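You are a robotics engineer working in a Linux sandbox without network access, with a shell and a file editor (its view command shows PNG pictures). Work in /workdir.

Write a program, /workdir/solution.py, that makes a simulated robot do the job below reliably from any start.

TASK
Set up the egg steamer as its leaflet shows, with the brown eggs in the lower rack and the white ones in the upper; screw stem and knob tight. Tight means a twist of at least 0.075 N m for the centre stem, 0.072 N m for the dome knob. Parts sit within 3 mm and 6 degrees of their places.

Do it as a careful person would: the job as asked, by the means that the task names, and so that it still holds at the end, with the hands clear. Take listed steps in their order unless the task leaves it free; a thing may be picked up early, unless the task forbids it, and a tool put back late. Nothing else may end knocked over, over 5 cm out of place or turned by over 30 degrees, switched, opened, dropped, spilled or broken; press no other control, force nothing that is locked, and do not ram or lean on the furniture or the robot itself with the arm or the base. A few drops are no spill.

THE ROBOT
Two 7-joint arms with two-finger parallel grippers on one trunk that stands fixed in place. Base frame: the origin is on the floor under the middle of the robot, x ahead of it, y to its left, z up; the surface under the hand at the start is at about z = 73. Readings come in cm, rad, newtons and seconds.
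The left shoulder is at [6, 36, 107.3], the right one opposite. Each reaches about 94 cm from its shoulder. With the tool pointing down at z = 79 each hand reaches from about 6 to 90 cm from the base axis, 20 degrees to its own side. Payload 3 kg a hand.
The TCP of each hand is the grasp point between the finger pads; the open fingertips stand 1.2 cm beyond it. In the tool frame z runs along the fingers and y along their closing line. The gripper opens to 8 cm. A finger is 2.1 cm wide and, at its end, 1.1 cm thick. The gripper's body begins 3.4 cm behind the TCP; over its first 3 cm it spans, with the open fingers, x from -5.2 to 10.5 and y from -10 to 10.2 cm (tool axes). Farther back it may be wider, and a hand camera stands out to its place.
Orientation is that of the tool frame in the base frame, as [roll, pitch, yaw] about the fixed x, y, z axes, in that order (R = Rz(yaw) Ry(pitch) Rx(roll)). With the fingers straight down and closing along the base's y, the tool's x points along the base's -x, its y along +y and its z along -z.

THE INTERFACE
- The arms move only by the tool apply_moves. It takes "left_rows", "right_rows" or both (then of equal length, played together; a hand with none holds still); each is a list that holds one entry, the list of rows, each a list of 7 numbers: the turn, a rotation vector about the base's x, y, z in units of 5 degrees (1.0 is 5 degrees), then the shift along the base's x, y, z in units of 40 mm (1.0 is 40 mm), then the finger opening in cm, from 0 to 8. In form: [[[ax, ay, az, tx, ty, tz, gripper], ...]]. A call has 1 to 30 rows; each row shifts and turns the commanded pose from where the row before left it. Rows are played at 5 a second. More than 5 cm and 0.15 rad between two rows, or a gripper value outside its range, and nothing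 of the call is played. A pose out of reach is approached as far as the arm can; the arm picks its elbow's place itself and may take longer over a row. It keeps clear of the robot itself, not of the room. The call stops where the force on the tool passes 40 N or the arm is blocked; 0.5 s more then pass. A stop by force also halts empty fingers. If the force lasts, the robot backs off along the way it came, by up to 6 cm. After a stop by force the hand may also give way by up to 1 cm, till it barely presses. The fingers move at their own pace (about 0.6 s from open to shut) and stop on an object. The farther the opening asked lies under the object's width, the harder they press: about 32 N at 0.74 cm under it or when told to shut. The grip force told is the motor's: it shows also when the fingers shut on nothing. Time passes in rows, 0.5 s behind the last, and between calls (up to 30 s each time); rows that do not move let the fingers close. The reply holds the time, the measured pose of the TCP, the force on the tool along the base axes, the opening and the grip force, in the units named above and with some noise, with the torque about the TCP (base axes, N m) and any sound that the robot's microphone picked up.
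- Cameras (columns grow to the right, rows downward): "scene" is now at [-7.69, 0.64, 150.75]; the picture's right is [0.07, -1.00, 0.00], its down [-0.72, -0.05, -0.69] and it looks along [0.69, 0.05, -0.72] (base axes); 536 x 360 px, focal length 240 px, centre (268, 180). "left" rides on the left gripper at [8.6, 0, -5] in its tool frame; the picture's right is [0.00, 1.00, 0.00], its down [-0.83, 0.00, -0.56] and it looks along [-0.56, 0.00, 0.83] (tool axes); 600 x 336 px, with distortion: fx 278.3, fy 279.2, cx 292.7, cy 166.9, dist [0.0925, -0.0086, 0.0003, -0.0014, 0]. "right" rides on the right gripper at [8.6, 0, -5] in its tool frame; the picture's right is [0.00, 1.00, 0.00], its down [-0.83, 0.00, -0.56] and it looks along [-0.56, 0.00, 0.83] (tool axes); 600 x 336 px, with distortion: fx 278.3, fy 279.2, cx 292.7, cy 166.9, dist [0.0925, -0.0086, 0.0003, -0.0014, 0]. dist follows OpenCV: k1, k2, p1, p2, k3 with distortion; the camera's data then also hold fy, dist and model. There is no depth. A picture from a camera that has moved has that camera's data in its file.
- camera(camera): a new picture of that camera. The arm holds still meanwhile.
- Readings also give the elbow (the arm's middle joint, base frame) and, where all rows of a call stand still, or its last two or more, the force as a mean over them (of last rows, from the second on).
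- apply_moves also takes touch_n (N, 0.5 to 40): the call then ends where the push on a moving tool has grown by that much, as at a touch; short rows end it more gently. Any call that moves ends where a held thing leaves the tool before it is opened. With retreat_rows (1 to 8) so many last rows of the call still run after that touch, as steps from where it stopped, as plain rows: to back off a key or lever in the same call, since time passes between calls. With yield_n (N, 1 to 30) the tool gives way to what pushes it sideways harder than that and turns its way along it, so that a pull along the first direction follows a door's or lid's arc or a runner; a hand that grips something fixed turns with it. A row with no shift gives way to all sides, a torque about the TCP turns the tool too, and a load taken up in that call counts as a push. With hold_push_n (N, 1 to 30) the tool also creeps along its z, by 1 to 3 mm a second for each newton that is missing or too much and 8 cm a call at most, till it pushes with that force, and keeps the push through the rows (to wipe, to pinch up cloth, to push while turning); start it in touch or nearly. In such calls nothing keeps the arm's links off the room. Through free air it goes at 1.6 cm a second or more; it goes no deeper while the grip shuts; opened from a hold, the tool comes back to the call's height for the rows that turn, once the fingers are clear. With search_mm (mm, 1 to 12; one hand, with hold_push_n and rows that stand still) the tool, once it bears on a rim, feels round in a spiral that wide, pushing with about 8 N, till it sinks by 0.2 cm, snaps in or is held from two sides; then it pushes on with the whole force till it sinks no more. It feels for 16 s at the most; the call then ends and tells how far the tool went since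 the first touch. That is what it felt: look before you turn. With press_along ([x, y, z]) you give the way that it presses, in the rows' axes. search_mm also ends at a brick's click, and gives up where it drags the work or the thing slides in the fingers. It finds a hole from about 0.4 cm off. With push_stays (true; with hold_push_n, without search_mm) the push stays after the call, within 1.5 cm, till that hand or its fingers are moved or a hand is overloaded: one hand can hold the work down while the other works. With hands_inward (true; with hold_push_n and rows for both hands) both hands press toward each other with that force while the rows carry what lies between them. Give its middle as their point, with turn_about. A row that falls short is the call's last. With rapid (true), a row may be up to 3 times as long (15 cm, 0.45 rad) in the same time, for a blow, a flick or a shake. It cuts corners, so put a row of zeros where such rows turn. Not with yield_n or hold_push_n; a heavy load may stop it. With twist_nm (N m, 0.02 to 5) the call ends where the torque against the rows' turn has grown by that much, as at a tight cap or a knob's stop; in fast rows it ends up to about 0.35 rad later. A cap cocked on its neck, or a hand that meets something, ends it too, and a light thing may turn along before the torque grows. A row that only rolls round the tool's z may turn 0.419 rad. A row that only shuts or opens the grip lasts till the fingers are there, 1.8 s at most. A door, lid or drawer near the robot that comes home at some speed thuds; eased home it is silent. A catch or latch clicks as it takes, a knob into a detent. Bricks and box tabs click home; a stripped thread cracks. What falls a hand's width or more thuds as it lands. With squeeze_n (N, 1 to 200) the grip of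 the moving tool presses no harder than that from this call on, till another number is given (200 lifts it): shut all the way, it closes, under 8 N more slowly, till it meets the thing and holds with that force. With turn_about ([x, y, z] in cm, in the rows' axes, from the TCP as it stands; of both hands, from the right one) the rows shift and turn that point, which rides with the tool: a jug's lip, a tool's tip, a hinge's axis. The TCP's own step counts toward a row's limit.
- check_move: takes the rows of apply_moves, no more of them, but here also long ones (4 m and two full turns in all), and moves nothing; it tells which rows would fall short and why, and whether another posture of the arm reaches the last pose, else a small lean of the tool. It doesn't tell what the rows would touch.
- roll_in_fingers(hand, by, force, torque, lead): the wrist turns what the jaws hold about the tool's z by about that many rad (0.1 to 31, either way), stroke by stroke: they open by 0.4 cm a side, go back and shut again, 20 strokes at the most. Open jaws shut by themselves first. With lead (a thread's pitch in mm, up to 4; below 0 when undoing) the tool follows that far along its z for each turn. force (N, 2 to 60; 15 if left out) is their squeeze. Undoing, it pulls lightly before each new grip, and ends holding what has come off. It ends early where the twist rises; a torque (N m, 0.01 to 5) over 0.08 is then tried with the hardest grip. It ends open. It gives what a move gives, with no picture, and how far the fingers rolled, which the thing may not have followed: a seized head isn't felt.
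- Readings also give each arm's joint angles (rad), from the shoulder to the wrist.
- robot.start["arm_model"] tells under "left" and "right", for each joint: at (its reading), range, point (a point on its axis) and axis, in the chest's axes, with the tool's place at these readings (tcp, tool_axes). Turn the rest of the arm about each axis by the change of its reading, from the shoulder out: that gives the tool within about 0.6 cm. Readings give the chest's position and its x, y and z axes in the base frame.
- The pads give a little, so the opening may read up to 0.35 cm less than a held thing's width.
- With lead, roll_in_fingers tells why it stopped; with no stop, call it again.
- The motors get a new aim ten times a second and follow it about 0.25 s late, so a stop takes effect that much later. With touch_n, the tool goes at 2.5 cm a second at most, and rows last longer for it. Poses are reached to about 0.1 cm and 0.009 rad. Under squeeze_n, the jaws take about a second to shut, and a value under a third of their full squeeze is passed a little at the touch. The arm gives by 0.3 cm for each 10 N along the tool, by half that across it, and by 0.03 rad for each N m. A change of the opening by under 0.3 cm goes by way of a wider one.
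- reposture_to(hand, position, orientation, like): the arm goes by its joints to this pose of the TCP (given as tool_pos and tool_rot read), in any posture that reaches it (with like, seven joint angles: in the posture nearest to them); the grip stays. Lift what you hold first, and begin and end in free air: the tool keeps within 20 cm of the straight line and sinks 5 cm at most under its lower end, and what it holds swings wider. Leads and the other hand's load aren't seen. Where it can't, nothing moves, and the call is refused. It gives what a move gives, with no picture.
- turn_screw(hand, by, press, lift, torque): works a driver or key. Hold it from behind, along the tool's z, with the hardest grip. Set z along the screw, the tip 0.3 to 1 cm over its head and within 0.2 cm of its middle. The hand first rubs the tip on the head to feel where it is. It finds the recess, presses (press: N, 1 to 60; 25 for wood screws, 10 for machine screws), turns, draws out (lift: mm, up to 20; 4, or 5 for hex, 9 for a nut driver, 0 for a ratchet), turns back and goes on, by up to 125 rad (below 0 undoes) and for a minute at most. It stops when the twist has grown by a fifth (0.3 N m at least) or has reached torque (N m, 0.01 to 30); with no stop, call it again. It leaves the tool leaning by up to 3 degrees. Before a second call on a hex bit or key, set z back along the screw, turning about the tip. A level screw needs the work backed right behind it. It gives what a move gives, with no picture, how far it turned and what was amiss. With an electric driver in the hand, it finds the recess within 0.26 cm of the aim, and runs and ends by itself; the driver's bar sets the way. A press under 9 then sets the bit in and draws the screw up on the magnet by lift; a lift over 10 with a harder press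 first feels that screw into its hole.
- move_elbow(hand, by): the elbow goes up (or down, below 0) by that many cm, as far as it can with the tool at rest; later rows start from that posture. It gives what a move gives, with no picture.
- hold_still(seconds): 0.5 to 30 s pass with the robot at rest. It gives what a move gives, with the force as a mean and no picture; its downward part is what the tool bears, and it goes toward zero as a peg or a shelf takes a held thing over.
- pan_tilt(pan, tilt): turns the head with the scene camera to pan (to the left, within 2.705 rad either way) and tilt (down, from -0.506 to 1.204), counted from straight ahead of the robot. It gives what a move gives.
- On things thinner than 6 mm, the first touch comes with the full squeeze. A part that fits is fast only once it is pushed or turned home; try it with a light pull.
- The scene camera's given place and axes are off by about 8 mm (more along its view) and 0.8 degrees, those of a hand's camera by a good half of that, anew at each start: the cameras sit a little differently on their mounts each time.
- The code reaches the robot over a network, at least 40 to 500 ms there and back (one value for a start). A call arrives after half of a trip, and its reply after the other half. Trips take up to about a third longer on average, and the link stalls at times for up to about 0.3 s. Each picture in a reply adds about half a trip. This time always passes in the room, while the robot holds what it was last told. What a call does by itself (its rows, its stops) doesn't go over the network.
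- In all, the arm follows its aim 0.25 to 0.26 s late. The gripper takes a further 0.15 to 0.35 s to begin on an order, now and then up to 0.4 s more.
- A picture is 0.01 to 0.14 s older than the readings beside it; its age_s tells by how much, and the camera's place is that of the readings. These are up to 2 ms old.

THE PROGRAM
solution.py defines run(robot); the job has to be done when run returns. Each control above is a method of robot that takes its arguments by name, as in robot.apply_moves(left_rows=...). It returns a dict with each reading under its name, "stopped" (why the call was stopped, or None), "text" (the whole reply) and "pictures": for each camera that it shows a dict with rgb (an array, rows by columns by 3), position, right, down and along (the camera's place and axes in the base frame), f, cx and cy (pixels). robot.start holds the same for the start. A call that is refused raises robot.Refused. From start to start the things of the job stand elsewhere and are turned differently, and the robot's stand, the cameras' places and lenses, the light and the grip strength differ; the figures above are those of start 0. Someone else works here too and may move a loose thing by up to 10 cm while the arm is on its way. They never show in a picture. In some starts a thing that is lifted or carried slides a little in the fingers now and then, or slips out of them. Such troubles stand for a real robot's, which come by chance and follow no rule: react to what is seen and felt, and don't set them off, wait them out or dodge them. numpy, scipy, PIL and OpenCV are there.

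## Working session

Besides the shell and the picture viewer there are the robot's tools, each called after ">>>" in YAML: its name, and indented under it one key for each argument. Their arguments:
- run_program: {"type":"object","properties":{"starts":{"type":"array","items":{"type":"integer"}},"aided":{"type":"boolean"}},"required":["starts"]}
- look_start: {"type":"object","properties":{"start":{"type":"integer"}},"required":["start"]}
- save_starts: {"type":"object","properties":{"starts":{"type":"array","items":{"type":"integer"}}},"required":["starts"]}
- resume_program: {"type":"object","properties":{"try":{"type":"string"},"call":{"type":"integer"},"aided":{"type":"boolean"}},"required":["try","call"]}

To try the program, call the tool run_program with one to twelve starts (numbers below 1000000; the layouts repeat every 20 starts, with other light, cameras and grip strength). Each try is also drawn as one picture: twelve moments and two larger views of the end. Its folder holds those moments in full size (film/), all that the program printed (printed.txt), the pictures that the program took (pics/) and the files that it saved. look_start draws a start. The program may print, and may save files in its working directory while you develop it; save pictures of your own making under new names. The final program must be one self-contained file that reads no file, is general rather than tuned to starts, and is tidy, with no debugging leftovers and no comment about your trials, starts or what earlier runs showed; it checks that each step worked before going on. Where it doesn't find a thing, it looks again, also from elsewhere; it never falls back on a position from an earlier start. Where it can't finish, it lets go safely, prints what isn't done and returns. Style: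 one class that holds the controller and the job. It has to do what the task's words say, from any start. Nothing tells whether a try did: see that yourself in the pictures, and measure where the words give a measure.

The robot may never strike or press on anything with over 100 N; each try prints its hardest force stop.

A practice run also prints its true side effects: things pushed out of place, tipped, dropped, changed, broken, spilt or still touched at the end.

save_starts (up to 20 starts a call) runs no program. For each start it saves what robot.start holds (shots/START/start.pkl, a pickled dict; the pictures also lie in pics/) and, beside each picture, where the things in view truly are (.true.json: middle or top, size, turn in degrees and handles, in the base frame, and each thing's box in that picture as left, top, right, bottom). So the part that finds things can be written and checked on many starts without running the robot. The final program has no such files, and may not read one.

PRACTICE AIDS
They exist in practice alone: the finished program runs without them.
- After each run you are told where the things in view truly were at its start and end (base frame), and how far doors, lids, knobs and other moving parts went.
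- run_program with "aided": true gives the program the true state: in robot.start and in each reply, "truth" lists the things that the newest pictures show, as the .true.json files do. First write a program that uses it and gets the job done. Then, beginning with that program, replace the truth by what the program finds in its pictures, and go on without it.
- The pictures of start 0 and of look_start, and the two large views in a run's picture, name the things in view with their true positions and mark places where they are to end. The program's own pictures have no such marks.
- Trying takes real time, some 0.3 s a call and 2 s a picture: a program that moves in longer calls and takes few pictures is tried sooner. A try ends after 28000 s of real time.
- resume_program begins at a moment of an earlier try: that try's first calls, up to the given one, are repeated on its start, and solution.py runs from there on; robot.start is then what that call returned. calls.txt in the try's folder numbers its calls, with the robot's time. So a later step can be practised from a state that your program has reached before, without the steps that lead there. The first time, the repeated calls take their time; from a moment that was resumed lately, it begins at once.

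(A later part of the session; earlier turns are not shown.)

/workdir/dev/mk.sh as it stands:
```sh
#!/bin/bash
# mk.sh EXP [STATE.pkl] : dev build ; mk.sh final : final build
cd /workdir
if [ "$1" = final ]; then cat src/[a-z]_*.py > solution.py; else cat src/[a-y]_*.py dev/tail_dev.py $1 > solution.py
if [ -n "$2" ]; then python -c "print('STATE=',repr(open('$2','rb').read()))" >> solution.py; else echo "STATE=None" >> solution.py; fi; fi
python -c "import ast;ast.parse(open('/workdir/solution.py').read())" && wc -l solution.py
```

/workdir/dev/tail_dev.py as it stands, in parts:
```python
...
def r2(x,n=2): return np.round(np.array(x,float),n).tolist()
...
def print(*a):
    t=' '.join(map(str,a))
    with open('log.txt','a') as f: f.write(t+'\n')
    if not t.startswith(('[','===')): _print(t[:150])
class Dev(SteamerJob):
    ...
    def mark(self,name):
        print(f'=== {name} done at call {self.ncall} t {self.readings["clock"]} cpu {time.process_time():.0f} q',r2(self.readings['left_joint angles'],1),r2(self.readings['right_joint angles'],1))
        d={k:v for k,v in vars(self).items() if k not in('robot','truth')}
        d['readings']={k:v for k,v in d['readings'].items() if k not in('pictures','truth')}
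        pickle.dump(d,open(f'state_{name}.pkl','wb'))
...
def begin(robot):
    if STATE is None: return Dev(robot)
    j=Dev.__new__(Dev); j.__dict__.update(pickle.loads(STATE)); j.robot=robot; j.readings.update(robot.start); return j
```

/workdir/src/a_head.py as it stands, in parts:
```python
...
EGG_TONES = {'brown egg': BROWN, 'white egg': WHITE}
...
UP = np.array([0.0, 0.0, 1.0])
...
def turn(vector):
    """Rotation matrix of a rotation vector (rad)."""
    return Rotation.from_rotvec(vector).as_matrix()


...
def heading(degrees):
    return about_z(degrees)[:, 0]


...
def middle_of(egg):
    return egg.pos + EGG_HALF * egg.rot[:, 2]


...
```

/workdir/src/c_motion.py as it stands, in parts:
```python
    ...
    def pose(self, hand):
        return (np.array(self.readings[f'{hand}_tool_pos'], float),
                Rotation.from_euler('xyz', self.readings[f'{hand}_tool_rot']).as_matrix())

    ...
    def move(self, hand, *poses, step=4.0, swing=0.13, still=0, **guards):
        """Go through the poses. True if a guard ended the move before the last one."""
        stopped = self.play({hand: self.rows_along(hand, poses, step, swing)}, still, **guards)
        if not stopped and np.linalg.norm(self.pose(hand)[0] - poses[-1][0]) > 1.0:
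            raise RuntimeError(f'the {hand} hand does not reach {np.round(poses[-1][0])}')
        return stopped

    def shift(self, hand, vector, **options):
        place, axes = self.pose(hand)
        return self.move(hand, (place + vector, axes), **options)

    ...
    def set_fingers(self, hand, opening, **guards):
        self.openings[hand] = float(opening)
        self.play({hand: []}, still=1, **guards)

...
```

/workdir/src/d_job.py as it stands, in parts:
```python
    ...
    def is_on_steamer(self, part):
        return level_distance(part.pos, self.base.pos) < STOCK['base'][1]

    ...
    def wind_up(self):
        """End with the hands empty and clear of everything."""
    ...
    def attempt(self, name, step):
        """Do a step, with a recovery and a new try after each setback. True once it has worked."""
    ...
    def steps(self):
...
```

```bash
cd /workdir && sed -n 1,330p src/d_job.py
```

```text
    # ------------------------------------------------------------------ finding

    def all_of(self, kind):
        return [part for part in self.parts if part.kind == kind]

    def steamer(self):
        """The base with all that has been put on it."""
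        return [self.base] + [part for part in apart_from(self.parts, self.base) if part.placed]

    def on_axis(self, height):
        return self.base.pos + height * UP

    def hand_for(self, place):
        return 'left' if place[1] > self.base.pos[1] - 2 else 'right'

    def sweeps(self):
        """More and more views of the table, six with each hand's camera at a time."""
        views = []
        for reach, side, distance in ((64, 20, 34), (60, 24, 40), (58, 17, 36)):
            fresh = []
            for yaw, lean, farther in ((0, -10, 4), (-25, -10, 0), (-55, -15, -2), (-20, -34, -1), (55, -15, -2),
                                       (25, 5, 0)):
                self.play({hand: self.rows_along(hand, [self.viewpoint(
                    hand, np.array([reach, side * sign, self.floor + 1]), distance + farther, yaw, lean)], 4.5, 0.14)
                    for hand, sign in SIDE.items()}, still=2)
                fresh += [self.look(hand) for hand in SIDE]
            views += sorted(fresh, key=lambda view: view.camera)
            yield views

    def survey(self):
        """Look over the table, calibrate the hands' cameras on the large parts and find every part."""
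        for views in self.sweeps():
            left, right = self.calibrate(views[-12:-6]), self.calibrate(views[-6:])
            if not (left and right):
                continue
            self.floor, self.parts = np.median([mark.pos[2] for mark in left + right]), []
            for mark in sorted(left + right, key=lambda mark: -mark.share * mark.sighted):
                if all(level_distance(mark.pos, part.pos) > 8 for part in self.parts):
                    mark.pos[2] = self.floor
                    self.parts.append(mark)
            places = np.array([part.pos[:2] for part in self.parts])
            if self.take_stock(views, (places.min(axis=0) + places.max(axis=0)) / 2, np.ptp(places, axis=0) / 2 + 7):
                self.fit(views, [([part], spread(part, 0.3, 0.005)) for part in self.parts if part.kind in STOCK],
                         self.parts, reaches=(3, 2, 2), calibrate=True)
                self.base = self.all_of('base')[0]
                self.base.placed = True
                return
        raise RuntimeError('not all parts are to be seen')

    def take_stock(self, views, centre, half):
        """Search for the parts that the list lacks, first round centre. True if all are there then."""
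        for kind, (count, _, rise) in STOCK.items():
            for area, floor in (((centre, half), self.floor), (WORK_AREA, self.floor), (WORK_AREA, TABLE_HEIGHT)):
                missing = count - len(self.all_of(kind))
                for part in self.identify(views, kind, missing, *area, floor + rise) if missing > 0 else []:
                    if tilt_of(part.rot) < 1:
                        part.pos[2] = floor + rise
                    self.parts.append(part)
        stands = [part for part in self.parts if part.kind not in STOCK]
        in_use = [new_part(STANDS[part.kind], [*part.pos[:2], self.floor]) for part in self.parts
                  if part.kind in STANDS and not part.seat and tilt_of(part.rot) < TOPPLED]
        if any(all(level_distance(new.pos, old.pos) > 1.5 for old in stands) for new in in_use):
            self.parts = apart_from(self.parts, *stands) + in_use
        return all(len(self.all_of(kind)) == count for kind, (count, _, _) in STOCK.items())

    def is_missing(self, views, part):
        """Whether the views show the place of a part, but not the part."""
        trial = displaced(part)
        self.fit(views, [([trial], spread(part, 0.3, 0.1))], apart_from(self.parts, part), reaches=(7, 4, 2.5))
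        return trial.sighted > 20 and not (trial.share > 0.4 and np.linalg.norm(trial.pos - part.pos) < 0.4
                                           and self.colour_fits(views, trial))

    def find_steamer(self, views):
        """Measure where the steamer stands; if it has been moved, search for it."""
        parts = self.steamer()
        turning = 6 * any(part.kind == 'rack' for part in parts)
        loose = (0.5, 0.5, 0.01, 0.01, 0.01, turning)
        if self.fit(views, [(parts, loose)], self.parts, reaches=(8, 5, 3, 2))[0] > 0.5:
            return
        trials = []
        for match in self.search(views, 'base', [], 4, self.base.pos[:2], (14, 14), self.base.pos[2], least=0.1):
            for yaw in range(-45, 45, 15) if turning else [0]:
                moved = [displaced(part, match.pos - self.base.pos, about_z(yaw), self.base.pos) for part in parts]
                trials.append((self.fit(views, [(moved, loose)], reaches=(5, 3, 2))[0], moved))
        share, moved = max(trials, key=lambda trial: trial[0], default=(0, None))
        if share < 0.5:
            raise RuntimeError('the steamer is not to be seen')
        for part, found in zip(parts, moved):
            part.pos, part.rot = found.pos, found.rot

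    def find_all_again(self, views, spot):
        """Bring the list of parts up to date; the views are of the spot where something was amiss."""
        self.parts = [part for part in self.parts
                      if part.placed or part.kind not in STOCK or not self.is_missing(views, part)]
        known = list(self.parts)
        if not self.take_stock(views, spot[:2], (14, 14)):
            for hand in SIDE:
                self.park(hand)
            views = next((more for more in self.sweeps() if self.take_stock(more, spot[:2], (14, 14))), None)
        if not views:
            raise RuntimeError('not all parts are to be seen')
        for part in apart_from(self.parts, *known):
            if part.kind in STOCK:
                self.fit(views, [([part], spread(part, 0.3, 0.2, 15 if part.kind in EGG_TONES else 0.5))], self.parts)

    def orient_base(self):
        """Read which way the base faces; the racks are lined up with it."""
        self.park('right')
        views = []
        for yaw in (-10, -70, 50):
            views.append(self.look_at('left', self.on_axis(4), 30, yaw, 15))
            self.find_steamer(views)
            facing = self.read_base_yaw(views)
            if facing is not None:
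                self.base.rot = about_z(facing)
                return

    # ------------------------------------------------------------------ handling

    def grip_pose(self, hand, part, yaw, lean):
        """The pose that grips a part; yaw and lean are what the tool has once the part is upright."""
        style, axes = GRIPS[part.kind], righting(part.rot[:, 2]).T @ tool_axes(yaw, lean)
        aside = RISER_RADIUS * SIDE[hand] if part.kind == 'riser' else 0
        return backed_off((part.pos + style.height * part.rot[:, 2] + aside * axes[:, 1], axes), style.back)

    def room_at(self, pose, part, points):
        """How far the open hand keeps from the points on its way to a grip."""
        return min(self.clearance(backed_off(pose, back), GRIPS[part.kind].opening, points) for back in (0, 2, 5))

    def choose_grip(self, hand, part, yaw):
        """The grip near that yaw which leaves the hand the most room: its merit and its pose."""
        points, enough = self.obstacles(part), 0.3 if self.is_on_steamer(part) else 1.5
        lean = GRIPS[part.kind].lean
        poses = {change: self.grip_pose(hand, part, yaw + change, lean) for change in range(-60, 61, 5)}
        return max(((min(self.room_at(pose, part, points), enough) - abs(change) / 400, pose)
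                    for change, pose in poses.items()), key=lambda choice: choice[0])

    def is_on_steamer(self, part):
        return level_distance(part.pos, self.base.pos) < STOCK['base'][1]

    def hover(self, hand, part, pose):
        """Open the fingers a little way back from a grip, with the other hand out of the way."""
        back, opening, other = backed_off(pose, 6), GRIPS[part.kind].opening, self.pose(OTHER[hand])[0]
        if tilt_of(-pose[1]) > MOST_SLANT or self.clearance(back, opening, self.obstacles()) < 0:
            raise RuntimeError(f'there is no room to grip the {part.kind}')
        if level_distance(other, part.pos) < 30 or level_distance(other, self.base.pos) < 17:
            self.park(OTHER[hand])
        if self.is_twisted(hand):
            self.park(hand)
        self.openings[hand] = opening
        self.travel(hand, back, still=2)

    def reach_for(self, hand, part, pose):
        """Put the open fingers round a part, after a last look at it from close by."""
        self.spot = part.pos.copy()
        self.hover(hand, part, pose)
        if self.is_missing([self.look(hand)], part):
            if self.is_missing(self.look_round(self.hand_for(part.pos), part.pos), part):
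                raise RuntimeError(f'the {part.kind} is not where it was')
            self.hover(hand, part, pose)
        if self.move(hand, backed_off(pose, 0.3), step=0.5, still=1, touch_n=4):
            raise RuntimeError(f'the hand met something on its way to the {part.kind}')
        self.trim(hand, pose)

    def shut_on(self, hand, part, squeeze):
        self.set_fingers(hand, 0, squeeze_n=squeeze)
        if abs(self.width(hand) - GRIPS[part.kind].width) > 0.4 + 0.1 * GRIPS[part.kind].width:
            raise RuntimeError(f'the fingers did not shut on the {part.kind}')

    def fetch(self, hand, part, yaw):
        """Pick a part up, unless it is in the hand already."""
        if not self.grip:
            self.pick(hand, part, self.choose_grip(hand, part, yaw)[1])

    def pick(self, hand, part, aimed):
        self.doubted = part
        self.reach_for(hand, part, aimed)
        self.shut_on(hand, part, GRIPS[part.kind].squeeze)
        place, axes = self.pose(hand)
        self.grip = Record(hand=hand, part=part, width=self.width(hand), source=(place, axes),
                           pos=(part.pos - place) @ axes, rot=axes.T @ part.rot)
        self.grip.pos[1] -= (aimed[0] - place) @ axes[:, 1]
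        part.grips += 1
        self.lift()
        if part.kind == 'riser':
            self.hold_as(self.given_way(RISER_SAG))

    def hold_as(self, model):
        """Take the held part to sit in the fingers as the model does."""
        grip, (place, axes) = self.grip, self.pose(self.grip.hand)
        grip.part.pos, grip.part.rot = model.pos, model.rot
        grip.pos, grip.rot = (model.pos - place) @ axes, axes.T @ model.rot

    def lift(self):
        """Raise the held part out of what it stands in, or off the stem."""
        part = self.grip.part
        rise = GRIPS[part.kind].lift
        if part.kind != 'stem' and level_distance(part.pos, self.base.pos) < 2:
            rise = STEM_TOP + 1.5 - self.load_height()
        if self.shift(self.grip.hand, rise * UP, step=0.5, touch_n=8):
            raise RuntimeError(f'the {part.kind} is stuck')

    def carry_pose(self, foot, yaw, tilt=0.0):
        """The pose that stands the held part at foot, with the hand heading yaw and both tipped back by tilt."""
        axes = self.pose(self.grip.hand)[1]
        axes = righting(axes @ self.grip.rot[:, 2]) @ axes
        axes = about_z(yaw) @ turn([0, -np.radians(tilt), 0]) @ about_z(-yaw_of(axes)) @ axes
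        return foot - axes @ self.grip.pos, axes

    def watch(self, hand, height):
        """Stand an empty hand where its camera sees the steamer's axis at that height from the side."""
        self.openings[hand] = 8.0
        self.travel(hand, self.viewpoint(hand, self.on_axis(height), 34, -65 * SIDE[hand], 25))

    def given_way(self, drop):
        """The held part as it would be had it sunk by drop: the ring sags about its rim, other parts slide."""
        part, place = self.grip.part, self.pose(self.grip.hand)[0]
        if part.kind != 'riser':
            return displaced(part, -drop * UP)
        return displaced(part, rot=turn(drop / RISER_RADIUS * unit(np.cross(UP, part.pos - place))), pivot=place)

    def measure_load(self, cameras, sway=0.0, sink=0.3):
        """Measure how the held part sits in the fingers, where it may have slid, and where the steamer is."""
        part = self.grip.part
        views = [self.look(camera) for camera in cameras]
        trials = []
        for drop in (0, 2 * sink, 4 * sink):
            trial = self.given_way(drop)
            self.fit(views, [([trial], spread(part, 0.3, sink, sway))], apart_from(self.parts, part), (12, 8, 5, 3))
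            trials.append(trial)
            if trial.share > 0.75:
                break
        best = max(trials, key=lambda trial: trial.share)
        part.pos, part.rot = best.pos, best.rot
        shares = self.fit(views, [([part], spread(part, 0.2, min(sink, 0.2), sway / 2)), (self.steamer(), STEADY)],
                          self.parts, reaches=(7, 4, 3, 2, 2))
        if shares[0] < 0.35:
            raise RuntimeError(f'the {part.kind} is not seen in the hand')
        self.hold_as(part)
        if shares[1] < 0.4:
            raise RuntimeError('the steamer is not where it was')

    def aim(self, cameras, pose, sway=0.0, sink=0.3):
        """Bring the held part to where pose() wants it, correcting by what the cameras see."""
        hand = self.grip.hand
        for _ in range(3):
            self.measure_load(cameras, sway, sink)
            place, axes = self.pose(hand)
            wanted = pose()
            self.trim(hand, wanted, 0.07)
            if level_distance(wanted[0], place) < 0.3 and np.linalg.norm(turn_of(wanted[1] @ axes.T)) < 0.04:
                return

    def load_height(self):
        return self.grip.part.pos[2] - self.base.pos[2]

    def lower(self, height, step, force=3.0):
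        """Lower the held part's foot to that height over the base's foot. True if it touched on the way."""
        return self.shift(self.grip.hand, (height - self.load_height()) * UP, step=step, still=1, touch_n=force)

    def press(self):
        """Push the held part down gently, and give way to whatever guides it sideways."""
        self.play({self.grip.hand: []}, still=10, hold_push_n=4, press_along=[0, 0, -1], yield_n=1)

    def thread_on(self, above, past):
        """Lower the held part from one height to another; where it stands on an edge, try a little beside."""
        hand = self.grip.hand
        place, axes = self.pose(hand)
        hops = [radius * heading(angle) for radius, count in ((0.0, 1), (0.17, 6), (0.34, 10))
                for angle in np.arange(count) * 360 / count]
        for hop in hops:
            if hop.any():
                self.shift(hand, (above - self.load_height()) * UP, step=0.4)
                self.trim(hand, (np.append((place + hop)[:2], self.pose(hand)[0][2]), axes), 0.04)
            if self.lower(past - 0.2, 0.12):
                self.press()
            if self.load_height() < past:
                return
        raise RuntimeError(f'the {self.grip.part.kind} does not go on')

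    def set_down(self, height, slack):
        """Set the held part down where it should come to rest at that height."""
        if self.load_height() > height + 1.5:
            self.lower(height + 0.6, 0.4, 6)
        self.lower(height - slack, 0.12)
        for _ in range(3):
            self.press()
            if abs(self.load_height() - height) < slack:
                self.shift(self.grip.hand, 0.1 * UP)
                return
        raise RuntimeError(f'the {self.grip.part.kind} comes to rest {self.load_height() - height:+.1f} cm off')

    def let_go(self, hand, opening):
        self.grip = None
        self.set_fingers(hand, opening)
        self.shift(hand, 1.0 * UP, step=0.5)
        self.move(hand, backed_off(self.pose(hand), 5), step=1.5, still=2)

    def righting_grip(self, hand, egg, upright):
        """Yaw and lean of the least slanted grip that has room and is in reach both at an egg and once it stands."""
        board = [[*(egg.pos[:2] + offset), self.floor] for offset in product(range(-18, 19), repeat=2)]
        points, ranked = np.concatenate([self.obstacles(egg), board]), []
        for choice in product(range(-90, 91, 15), range(-60, 31, 10)):
            poses = [self.grip_pose(hand, part, *choice) for part in (egg, upright)]
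            slants = np.array([tilt_of(-axes) for _, axes in poses])
            room = min(self.room_at(pose, egg, points) for pose in poses) if slants.max() < MOST_SLANT else 0
            if room > 0:
                ranked.append((slants @ slants / 8000 - min(room, 0.5), choice, poses))
        for _, choice, poses in sorted(ranked, key=lambda entry: entry[0]):
            if self.in_reach(hand, [backed_off(poses[0], 6), *poses]):
                return choice
        raise RuntimeError(f'there is no way to stand the {egg.kind} up')

    def stand_up(self, egg):
        """Stand an egg that leans or lies in the nearest empty cup."""
        hand, self.doubted = self.hand_for(egg.pos), egg
        others = apart_from([part for part in self.parts if part.kind in EGG_TONES], egg)
        empty = [cup for cup in self.all_of('cup') if all(level_distance(cup.pos, other.pos) > 3 for other in others)]
        cup = min(empty, key=lambda cup: level_distance(cup.pos, egg.pos))
        upright = new_part(egg.kind, cup.pos + STOCK[egg.kind][2] * UP)
        yaw, lean = self.righting_grip(hand, egg, upright)
        self.pick(hand, egg, self.grip_pose(hand, egg, yaw, lean))
        self.travel(hand, self.carry_pose(upright.pos + 2.5 * UP, yaw))
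        self.shift(hand, -3 * UP, step=0.2, touch_n=3)
        self.let_go(hand, GRIPS[egg.kind].opening)
        egg.pos, egg.rot = upright.pos, upright.rot
        views = self.look_round(self.hand_for(cup.pos), cup.pos)
        self.fit(views, [([egg], spread(egg, 0.3, 0.2, 15))], self.parts, reaches=(9, 6, 4, 2.5, 2))
        if egg.share < 0.6 or tilt_of(egg.rot) > TOPPLED:
```

```bash
cd /workdir && sed -n 331,660p src/d_job.py; cat src/z_run.py
```

```text
            raise RuntimeError('the egg does not stand in its cup')

    # ------------------------------------------------------------------ checking

    def assign(self, kind, support, offset, merit=lambda part: -part.pos[0]):
        """The part for a seat on a support: the one that was chosen for it before, else the best that is free."""
        parts = self.all_of(kind)
        chosen = [part for part in parts if part.seat and part.seat[0] is support and np.allclose(part.seat[1], offset)]
        part = chosen[0] if chosen else max((part for part in parts if not part.seat), key=merit)
        part.seat = support, offset
        return part

    def inspect(self, views, part, play=0.0):
        """Measure a part at its seat; it counts as placed if it sits well, at most play higher. True if it is there."""
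        part.pos, part.rot = seat_of(part) + play / 2 * UP, about_z(yaw_of(part.rot))
        rest = apart_from(self.steamer(), part), STEADY
        self.fit(views, [([part], spread(part, 0.3, 0.3)), rest], self.parts, reaches=(9, 6, 4, 2.5))
        sway, tilt = TILTS[part.kind]
        self.fit(views, [([part], spread(part, 0.2, 0.2, sway)), rest], self.parts, reaches=(3, 2.5, 2, 2))
        error = part.pos + EGG_HALF * (part.rot[:, 2] - UP) - seat_of(part)
        error[2] -= np.clip(error[2], 0, play)
        skew = wrap(yaw_of(part.rot) - yaw_of(self.base.rot), 90) if part.kind == 'rack' else 0
        excess = max(np.linalg.norm(error) / 0.3, tilt_of(part.rot) / tilt, abs(skew) / 5)
        seen = part.share > 0.45 and self.colour_fits(views, part)
        # The limits widen with each new grip and each passed look, so that noise can't keep the job going round.
        part.placed = seen and excess < 0.75 + 0.25 * max(part.grips + part.passes, 1)
        part.passes += part.placed
        return seen

    def check(self, views, part):
        self.doubted, self.spot = part, seat_of(part)
        if not (self.inspect(views, part) and part.placed):
            raise RuntimeError(f'the {part.kind} does not sit well')
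        self.doubted = None

    def release(self, cameras):
        """Let go of a part that has been set down, and check it."""
        hand, part = self.grip.hand, self.grip.part
        self.let_go(hand, GRIPS[part.kind].opening)
        self.check([self.look(camera) for camera in cameras], part)

    # ------------------------------------------------------------------ screwing

    def wrist_room(self, hand, sense):
        """How many degrees the wrist can still roll; sense 1 tightens and -1 undoes."""
        (low, high), angle = self.wrist_ranges[hand], self.readings[f'{hand}_joint angles'][6]
        return max(np.degrees(angle - low if sense * SIDE[hand] > 0 else high - angle) - 12, 0)

    def roll(self, hand, degrees, rate=23.5, **guards):
        """Turn the tool about its own z (above 0 tightens), rate degrees a row. True if a guard ended it."""
        count = max(int(np.ceil(abs(degrees) / rate)), 1)
        row = [*(self.pose(hand)[1][:, 2] * degrees / count / 5), 0, 0, 0]
        return self.play({hand: [row] * count}, **guards)

    def wind_back(self, hand, part, squeeze):
        """Let go of a threaded part, turn the wrist back by whole sixths of a turn and take hold again."""
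        self.set_fingers(hand, GRIPS[part.kind].width + 1.0)
        self.roll(hand, -60 * (self.wrist_room(hand, -1) // 60))
        self.trim(hand, self.grip_pose(hand, part, yaw_of(self.pose(hand)[1]), 0))
        self.shut_on(hand, part, squeeze)

    def start_thread(self):
        """Turn the held part onto its thread, and make sure by a light pull that the thread has taken."""
        hand, part, thread = self.grip.hand, self.grip.part, THREADS[self.grip.part.kind]
        self.set_fingers(hand, 0, squeeze_n=thread.light)
        self.roll(hand, self.wrist_room(hand, 1), 15, twist_nm=0.06, hold_push_n=max(thread.push, 3))
        height = self.load_height()
        self.set_fingers(hand, 0, squeeze_n=GRIPS[part.kind].squeeze)
        self.shift(hand, 0.6 * UP, step=0.06, touch_n=5)
        if self.load_height() > height + 0.3:
            self.roll(hand, yaw_of(self.pose(hand)[1]) + 30 * SIDE[hand])
            raise RuntimeError(f'the thread of the {part.kind} has not taken')
        self.grip = None
        part.pos, part.rot, part.placed = seat_of(part) + thread.length * UP, np.eye(3), True
        self.fit([self.look(camera) for camera in SIDE], [(self.steamer(), STEADY)], self.parts, reaches=(7, 4, 3, 2))

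    def tighten(self, hand, part):
        """Turn on slowly with a firm grip and add a margin. True if the part then bears more twist than is asked."""
        thread = THREADS[part.kind]

        def reaches(twist):
            self.wind_back(hand, part, thread.firm)
            self.roll(hand, thread.sweep, 1.5, twist_nm=twist, hold_push_n=thread.push)
            return 'torque grew' in self.readings['text']

        if not reaches(LEAST_TWIST):
            return False
        reaches(MOST_TWIST)
        return reaches(LEAST_TWIST)

    def screw_home(self, hand, part):
        """Run a part down with a light grip that slips before harm is done, then tighten and check it."""
        thread = THREADS[part.kind]
        for _ in range(16):
            self.wind_back(hand, part, thread.light)
            sweep = self.wrist_room(hand, 1)
            stopped = self.roll(hand, sweep, 20, twist_nm=0.05, hold_push_n=thread.push)
            part.pos[2] = max(part.pos[2] - PITCH * sweep / 360, seat_of(part)[2])
            if stopped and self.tighten(hand, part):
                break
        else:
            raise RuntimeError(f'the {part.kind} does not get tight')
        self.let_go(hand, GRIPS[part.kind].opening)
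        self.roll(hand, yaw_of(self.pose(hand)[1]) + 30 * SIDE[hand], still=2)
        self.watch(OTHER[hand], part.seat[1][2] + GRIPS[part.kind].height / 2)
        self.check([self.look(camera) for camera in SIDE], part)

    # ------------------------------------------------------------------ the leaflet's steps

    def handling(self, part):
        """The hand for a part, the heading that suits that hand, and the cameras."""
        hand = self.grip.hand if self.grip else self.hand_for(part.pos)
        return hand, -30 * SIDE[hand], (hand, OTHER[hand])

    def fit_stem(self):
        stem = self.assign('stem', self.base, STEM_SEAT * UP)
        hand, yaw, cameras = self.handling(stem)
        if stem.placed:
            self.reach_for(hand, stem, self.choose_grip(hand, stem, yaw)[1])
        else:
            self.fetch(hand, stem, yaw)
            self.travel(hand, self.carry_pose(self.on_axis(12), yaw))
            self.watch(OTHER[hand], 11)
            self.measure_load(cameras, sway=2)
            self.move(hand, self.carry_pose(self.on_axis(STUD_TOP + 1.2), yaw), step=1.5, still=2)
            # Against the base's floor the stem's foot can't be made out, so its height is not measured again.
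            self.aim(cameras, lambda: self.carry_pose(self.on_axis(STUD_TOP + 0.7), yaw), sway=1, sink=0.005)
            self.thread_on(STUD_TOP + 0.5, STUD_TOP - 0.3)
            self.set_down(STEM_SEAT + THREADS['stem'].length, 0.6)
            self.start_thread()
        self.screw_home(hand, stem)

    def fit_rack(self, height):
        rack = self.assign('rack', self.base, height * UP)
        if rack.placed:
            return
        hand, yaw, cameras = self.handling(rack)
        usual = 1.5 * yaw

        def above(foot):
            turned = yaw_of(rack.rot) - yaw_of(self.pose(hand)[1])
            return self.carry_pose(self.on_axis(foot), usual + wrap(yaw_of(self.base.rot) - turned - usual, 90))

        self.fetch(hand, rack, usual - wrap(yaw_of(self.base.rot) - yaw_of(rack.rot), 90) / 2)
        self.travel(hand, above(STEM_TOP + 2))
        self.watch(OTHER[hand], 18)
        self.aim(cameras, lambda: above(STEM_TOP + 0.7), sway=3)
        self.thread_on(STEM_TOP + 0.4, STEM_TOP - 0.8)
        if self.load_height() > STEM_SHOULDER + 0.2:
            self.lower(STEM_SHOULDER + 0.2, 0.4, 6)
        self.thread_on(STEM_SHOULDER + 0.2, STEM_SHOULDER - 1.2)
        self.set_down(height, 0.4)
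        self.release(cameras)

    def fit_egg(self, egg, hand, yaw):
        def above(rise):
            return self.carry_pose(seat_of(egg) + rise * UP, yaw)

        if tilt_of(egg.rot) > TOPPLED and not self.grip and not self.is_on_steamer(egg):
            self.stand_up(egg)
        self.park(OTHER[hand])
        self.fetch(hand, egg, yaw if self.is_on_steamer(egg) else -45 * SIDE[hand])
        sway = tilt_of(egg.rot) / 2 if egg.grips > 1 or tilt_of(egg.rot) > 3 else 0.0
        self.travel(hand, backed_off(above(2.5), 4), still=0)
        if self.move(hand, above(2.5), above(1.8), step=0.5, still=2, touch_n=5):
            raise RuntimeError('the egg met something on its way')
        self.aim([hand], lambda: above(1.0), sway)
        self.set_down(seat_of(egg)[2] - self.base.pos[2], 0.4)
        self.let_go(hand, GRIPS[egg.kind].opening)
        egg.pos, egg.placed, self.doubted = seat_of(egg), True, None

    def fill_rack(self, kind):
        rack = max((part for part in self.all_of('rack') if part.placed), key=lambda part: part.pos[2])
        nests = sorted((np.append(nest, -EGG_SINK) for nest in NESTS), key=lambda nest: (rack.rot @ nest)[1])
        for hand, pair in (('left', nests[2:]), ('right', nests[:2])):
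            for nest in sorted(pair, key=lambda nest: -(rack.rot @ nest)[0]):
                egg = self.assign(kind, rack, nest, lambda part: (
                    tilt_of(part.rot) > TOPPLED / 2, self.choose_grip(hand, part, -45 * SIDE[hand])[0]))
                out = rack.rot @ nest
                if not egg.placed:
                    self.fit_egg(egg, hand, SIDE[hand] * max(np.degrees(np.arctan2(abs(out[1]), out[0])) - 180, -115))
        views = self.look_round('right', rack.pos)
        for egg in self.all_of(kind):
            self.check(views, egg)

    def fit_riser(self):
        """Held by its rim, the ring is set down rear edge first, so that the hand stays clear of the stem."""
        riser = self.assign('riser', self.base, LEDGE * UP)
        if riser.placed:
            return
        hand, usual, cameras = self.handling(riser)

        def tipped(rise, tilt):
            offset = RISER_RADIUS * np.array([np.cos(np.radians(tilt)) - 1, 0, np.sin(np.radians(tilt))])
            return self.carry_pose(self.on_axis(LEDGE + rise) + offset, 0, tilt)

        self.fetch(hand, riser, usual)
        self.travel(hand, self.carry_pose(self.on_axis(STEM_TOP + 4), 0))
        self.watch(OTHER[hand], 18)
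        self.measure_load(cameras, sway=8)
        stem = surface('stem') + self.all_of('stem')[0].pos
        tilt = next((tilt for tilt in range(6, 18) if self.clearance(tipped(0, tilt), 1, stem) > 0.3), 18)
        self.move(hand, tipped(STEM_TOP - LEDGE, tilt), tipped(8, tilt), step=1.5, swing=0.05, still=2)
        self.aim(cameras, lambda: tipped(7, tilt), sway=3)
        self.move(hand, tipped(1.5, tilt), step=0.4, still=2, touch_n=3)
        self.aim(cameras, lambda: tipped(1.0, tilt), sway=2)
        self.lower(self.load_height() - 1.3, 0.1)
        self.release(cameras)

    def fit_dome(self):
        dome = self.assign('dome', self.base, UPPER_SEAT * UP)
        if dome.placed:
            return
        hand, yaw, cameras = self.handling(dome)
        entry = STEM_TOP - DOME_ROOF
        self.fetch(hand, dome, yaw)
        self.travel(hand, self.carry_pose(self.on_axis(STEM_TOP + 2.5), yaw))
        self.watch(OTHER[hand], 20)
        self.measure_load(cameras)
        self.move(hand, self.carry_pose(self.on_axis(entry + 3), yaw), step=1.5, still=2)
        self.aim(cameras, lambda: self.carry_pose(self.on_axis(entry + 0.7), yaw))
        self.thread_on(entry + 0.5, entry - 0.6)
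        self.set_down(UPPER_SEAT, 0.4)
        self.release(cameras)

    def fit_knob(self):
        knob = self.assign('knob', self.base, KNOB_SEAT * UP)
        hand, yaw, cameras = self.handling(knob)
        if knob.placed:
            self.reach_for(hand, knob, self.choose_grip(hand, knob, yaw)[1])
        else:
            self.fetch(hand, knob, yaw)
            yaw = -100 * SIDE[hand]  # lets the other camera see between the fingers
            self.travel(hand, self.carry_pose(self.on_axis(STEM_TOP + 2.5), yaw))
            self.move(hand, self.carry_pose(self.on_axis(STEM_TOP + 1.3), yaw), step=1.0)
            self.watch(OTHER[hand], 20)
            self.aim(cameras, lambda: self.carry_pose(self.on_axis(STEM_TOP + 0.5), yaw))
            self.thread_on(STEM_TOP + 0.3, STEM_TOP - 0.26)
            self.set_down(KNOB_SEAT + THREADS['knob'].length, 0.6)
            self.start_thread()
        self.screw_home(hand, knob)

    # ------------------------------------------------------------------ the job

    def get_clear(self):
        """Take the hands, and what they hold, away from the parts."""
        for hand in SIDE:
            if self.grip and self.grip.hand == hand:
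                self.lift()
            elif self.openings[hand] == 0 or self.clearance(self.pose(hand), self.width(hand), self.obstacles()) < 3:
                self.let_go(hand, self.openings[hand] or min(self.width(hand) + 1.5, 8))

    def recover(self):
        """After a setback, get clear and look again at whatever may have moved."""
        self.get_clear()
        if not self.base:
            return
        if self.grip:
            if self.is_on_steamer(self.grip.part):
                self.watch(OTHER[self.grip.hand], 10)
                self.find_steamer([self.look(OTHER[self.grip.hand])])
            return
        for hand in SIDE:
            self.park(hand)
        part = self.doubted
        spot = self.spot if part is None else np.append(part.pos[:2], self.floor)
        at_seat = part is not None and level_distance(part.pos, seat_of(part)) < 1.5
        if part is not None and not at_seat:
            self.parts, self.doubted = apart_from(self.parts, part), None
        views = self.look_round(self.hand_for(spot), seat_of(part) if at_seat else spot)
        if level_distance(spot, self.base.pos) < 20:
            self.find_steamer(views)
        if at_seat and not self.inspect(views, part, THREADS[part.kind].length if part.kind in THREADS else 0.0):
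            self.parts = apart_from(self.parts, part)
        self.doubted = None
        self.find_all_again(views, spot)

    def put_back(self):
        """Set the held part down where it was taken from."""
        hand, kind, (place, axes) = self.grip.hand, self.grip.part.kind, self.grip.source
        self.park(OTHER[hand])
        self.travel(hand, (place + (GRIPS[kind].lift + 1) * UP, axes))
        self.move(hand, (place, axes), step=0.2, touch_n=4)
        self.let_go(hand, GRIPS[kind].opening)

    def wind_up(self):
        """End with the hands empty and clear of everything."""
        for _ in range(3):
            try:
                self.get_clear()
                if self.grip:
                    self.put_back()
                for hand in SIDE:
                    self.park(hand)
                return
            except (RuntimeError, self.robot.Refused) as setback:
                print(f'While clearing away: {setback}')

    def attempt(self, name, step):
        """Do a step, with a recovery and a new try after each setback. True once it has worked."""
        for tries in range(MOST_TRIES):
            try:
                if tries:
                    self.recover()
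                step()
                return True
            except (RuntimeError, ValueError, self.robot.Refused) as setback:
                print(f'Setback at "{name}": {setback}')
        return False

    def steps(self):
        return [('find the parts', self.survey),
                ('screw the stem tight', self.fit_stem),
                ('see which way the base faces', self.orient_base),
                ('put the lower rack in', lambda: self.fit_rack(LEDGE)),
                ('put the brown eggs in', lambda: self.fill_rack('brown egg')),
                ('put the riser ring on', self.fit_riser),
                ('put the upper rack in', lambda: self.fit_rack(UPPER_SEAT)),
                ('put the white eggs in', lambda: self.fill_rack('white egg')),
                ('put the dome on', self.fit_dome),
                ('screw the knob tight', self.fit_knob)]

    def run(self):
        steps = self.steps()
        while steps and self.attempt(*steps[0]):
            steps.pop(0)
        self.wind_up()
        print('Not done: ' + '; '.join(name for name, _ in steps) if steps else 'The steamer is set up.')


def run(robot):
    SteamerJob(robot).run()
```

```bash
cd /workdir && cat > dev/g2.py <<'EOF'
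NAMES='survey stem orient rack1 brown riser rack2 white dome knob'.split()
def go(j,upto=99):
    for k,(name,step) in enumerate(j.steps()):
        if k<getattr(j,'next',0) or k>upto: continue
        if not j.attempt(name,step):
            print('GAVE UP',name); break
        j.next=k+1; j.mark(NAMES[k])
    j.wind_up(); print('END',getattr(j,'next',0))
_lift=Dev.lift; _stand=Dev.stand_up
rng=np.random.default_rng()
count={}; standing=[False]
def stand_up(self,egg):
    standing[0]=True
    try: _stand(self,egg)
    finally: standing[0]=False
def lift(self):
    p=self.grip.part; k=p.kind; hand=self.grip.hand
    _lift(self)
    if k in EGG_TONES and not standing[0] and not self.is_on_steamer(p):
        count[k]=count.get(k,0)+1
        if count[k] in (1,3):
            mode='tilt' if count[k]==1 else 'drop'
            mid=middle_of(p); place,axes=self.pose(hand)
            if mode=='tilt':
                ang=rng.uniform(12,35); R=turn(np.radians(ang)*heading(rng.uniform(0,360)))
                self.move(hand,(mid+R@(place-mid),R@axes)); self.shift(hand,-rng.uniform(1,2)*UP,step=0.3,touch_n=3); how='%.0f'%ang
            else:
                up=rng.uniform(0,4); off=rng.uniform(0.5,2.0)*heading(rng.uniform(0,360))
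                self.shift(hand,up*UP,step=3); self.shift(hand,off); how='h%.0f off%s'%(up+2.5,r2(off[:2],1))
            self.grip=None
            self.set_fingers(hand,5.4)
            print('INJECT',k,mode,how)
            raise RuntimeError('injected')
Dev.lift=lift; Dev.stand_up=stand_up
def run(robot):
    go(begin(robot),7)
EOF
dev/mk.sh dev/g2.py
```

```text
1568 solution.py
```

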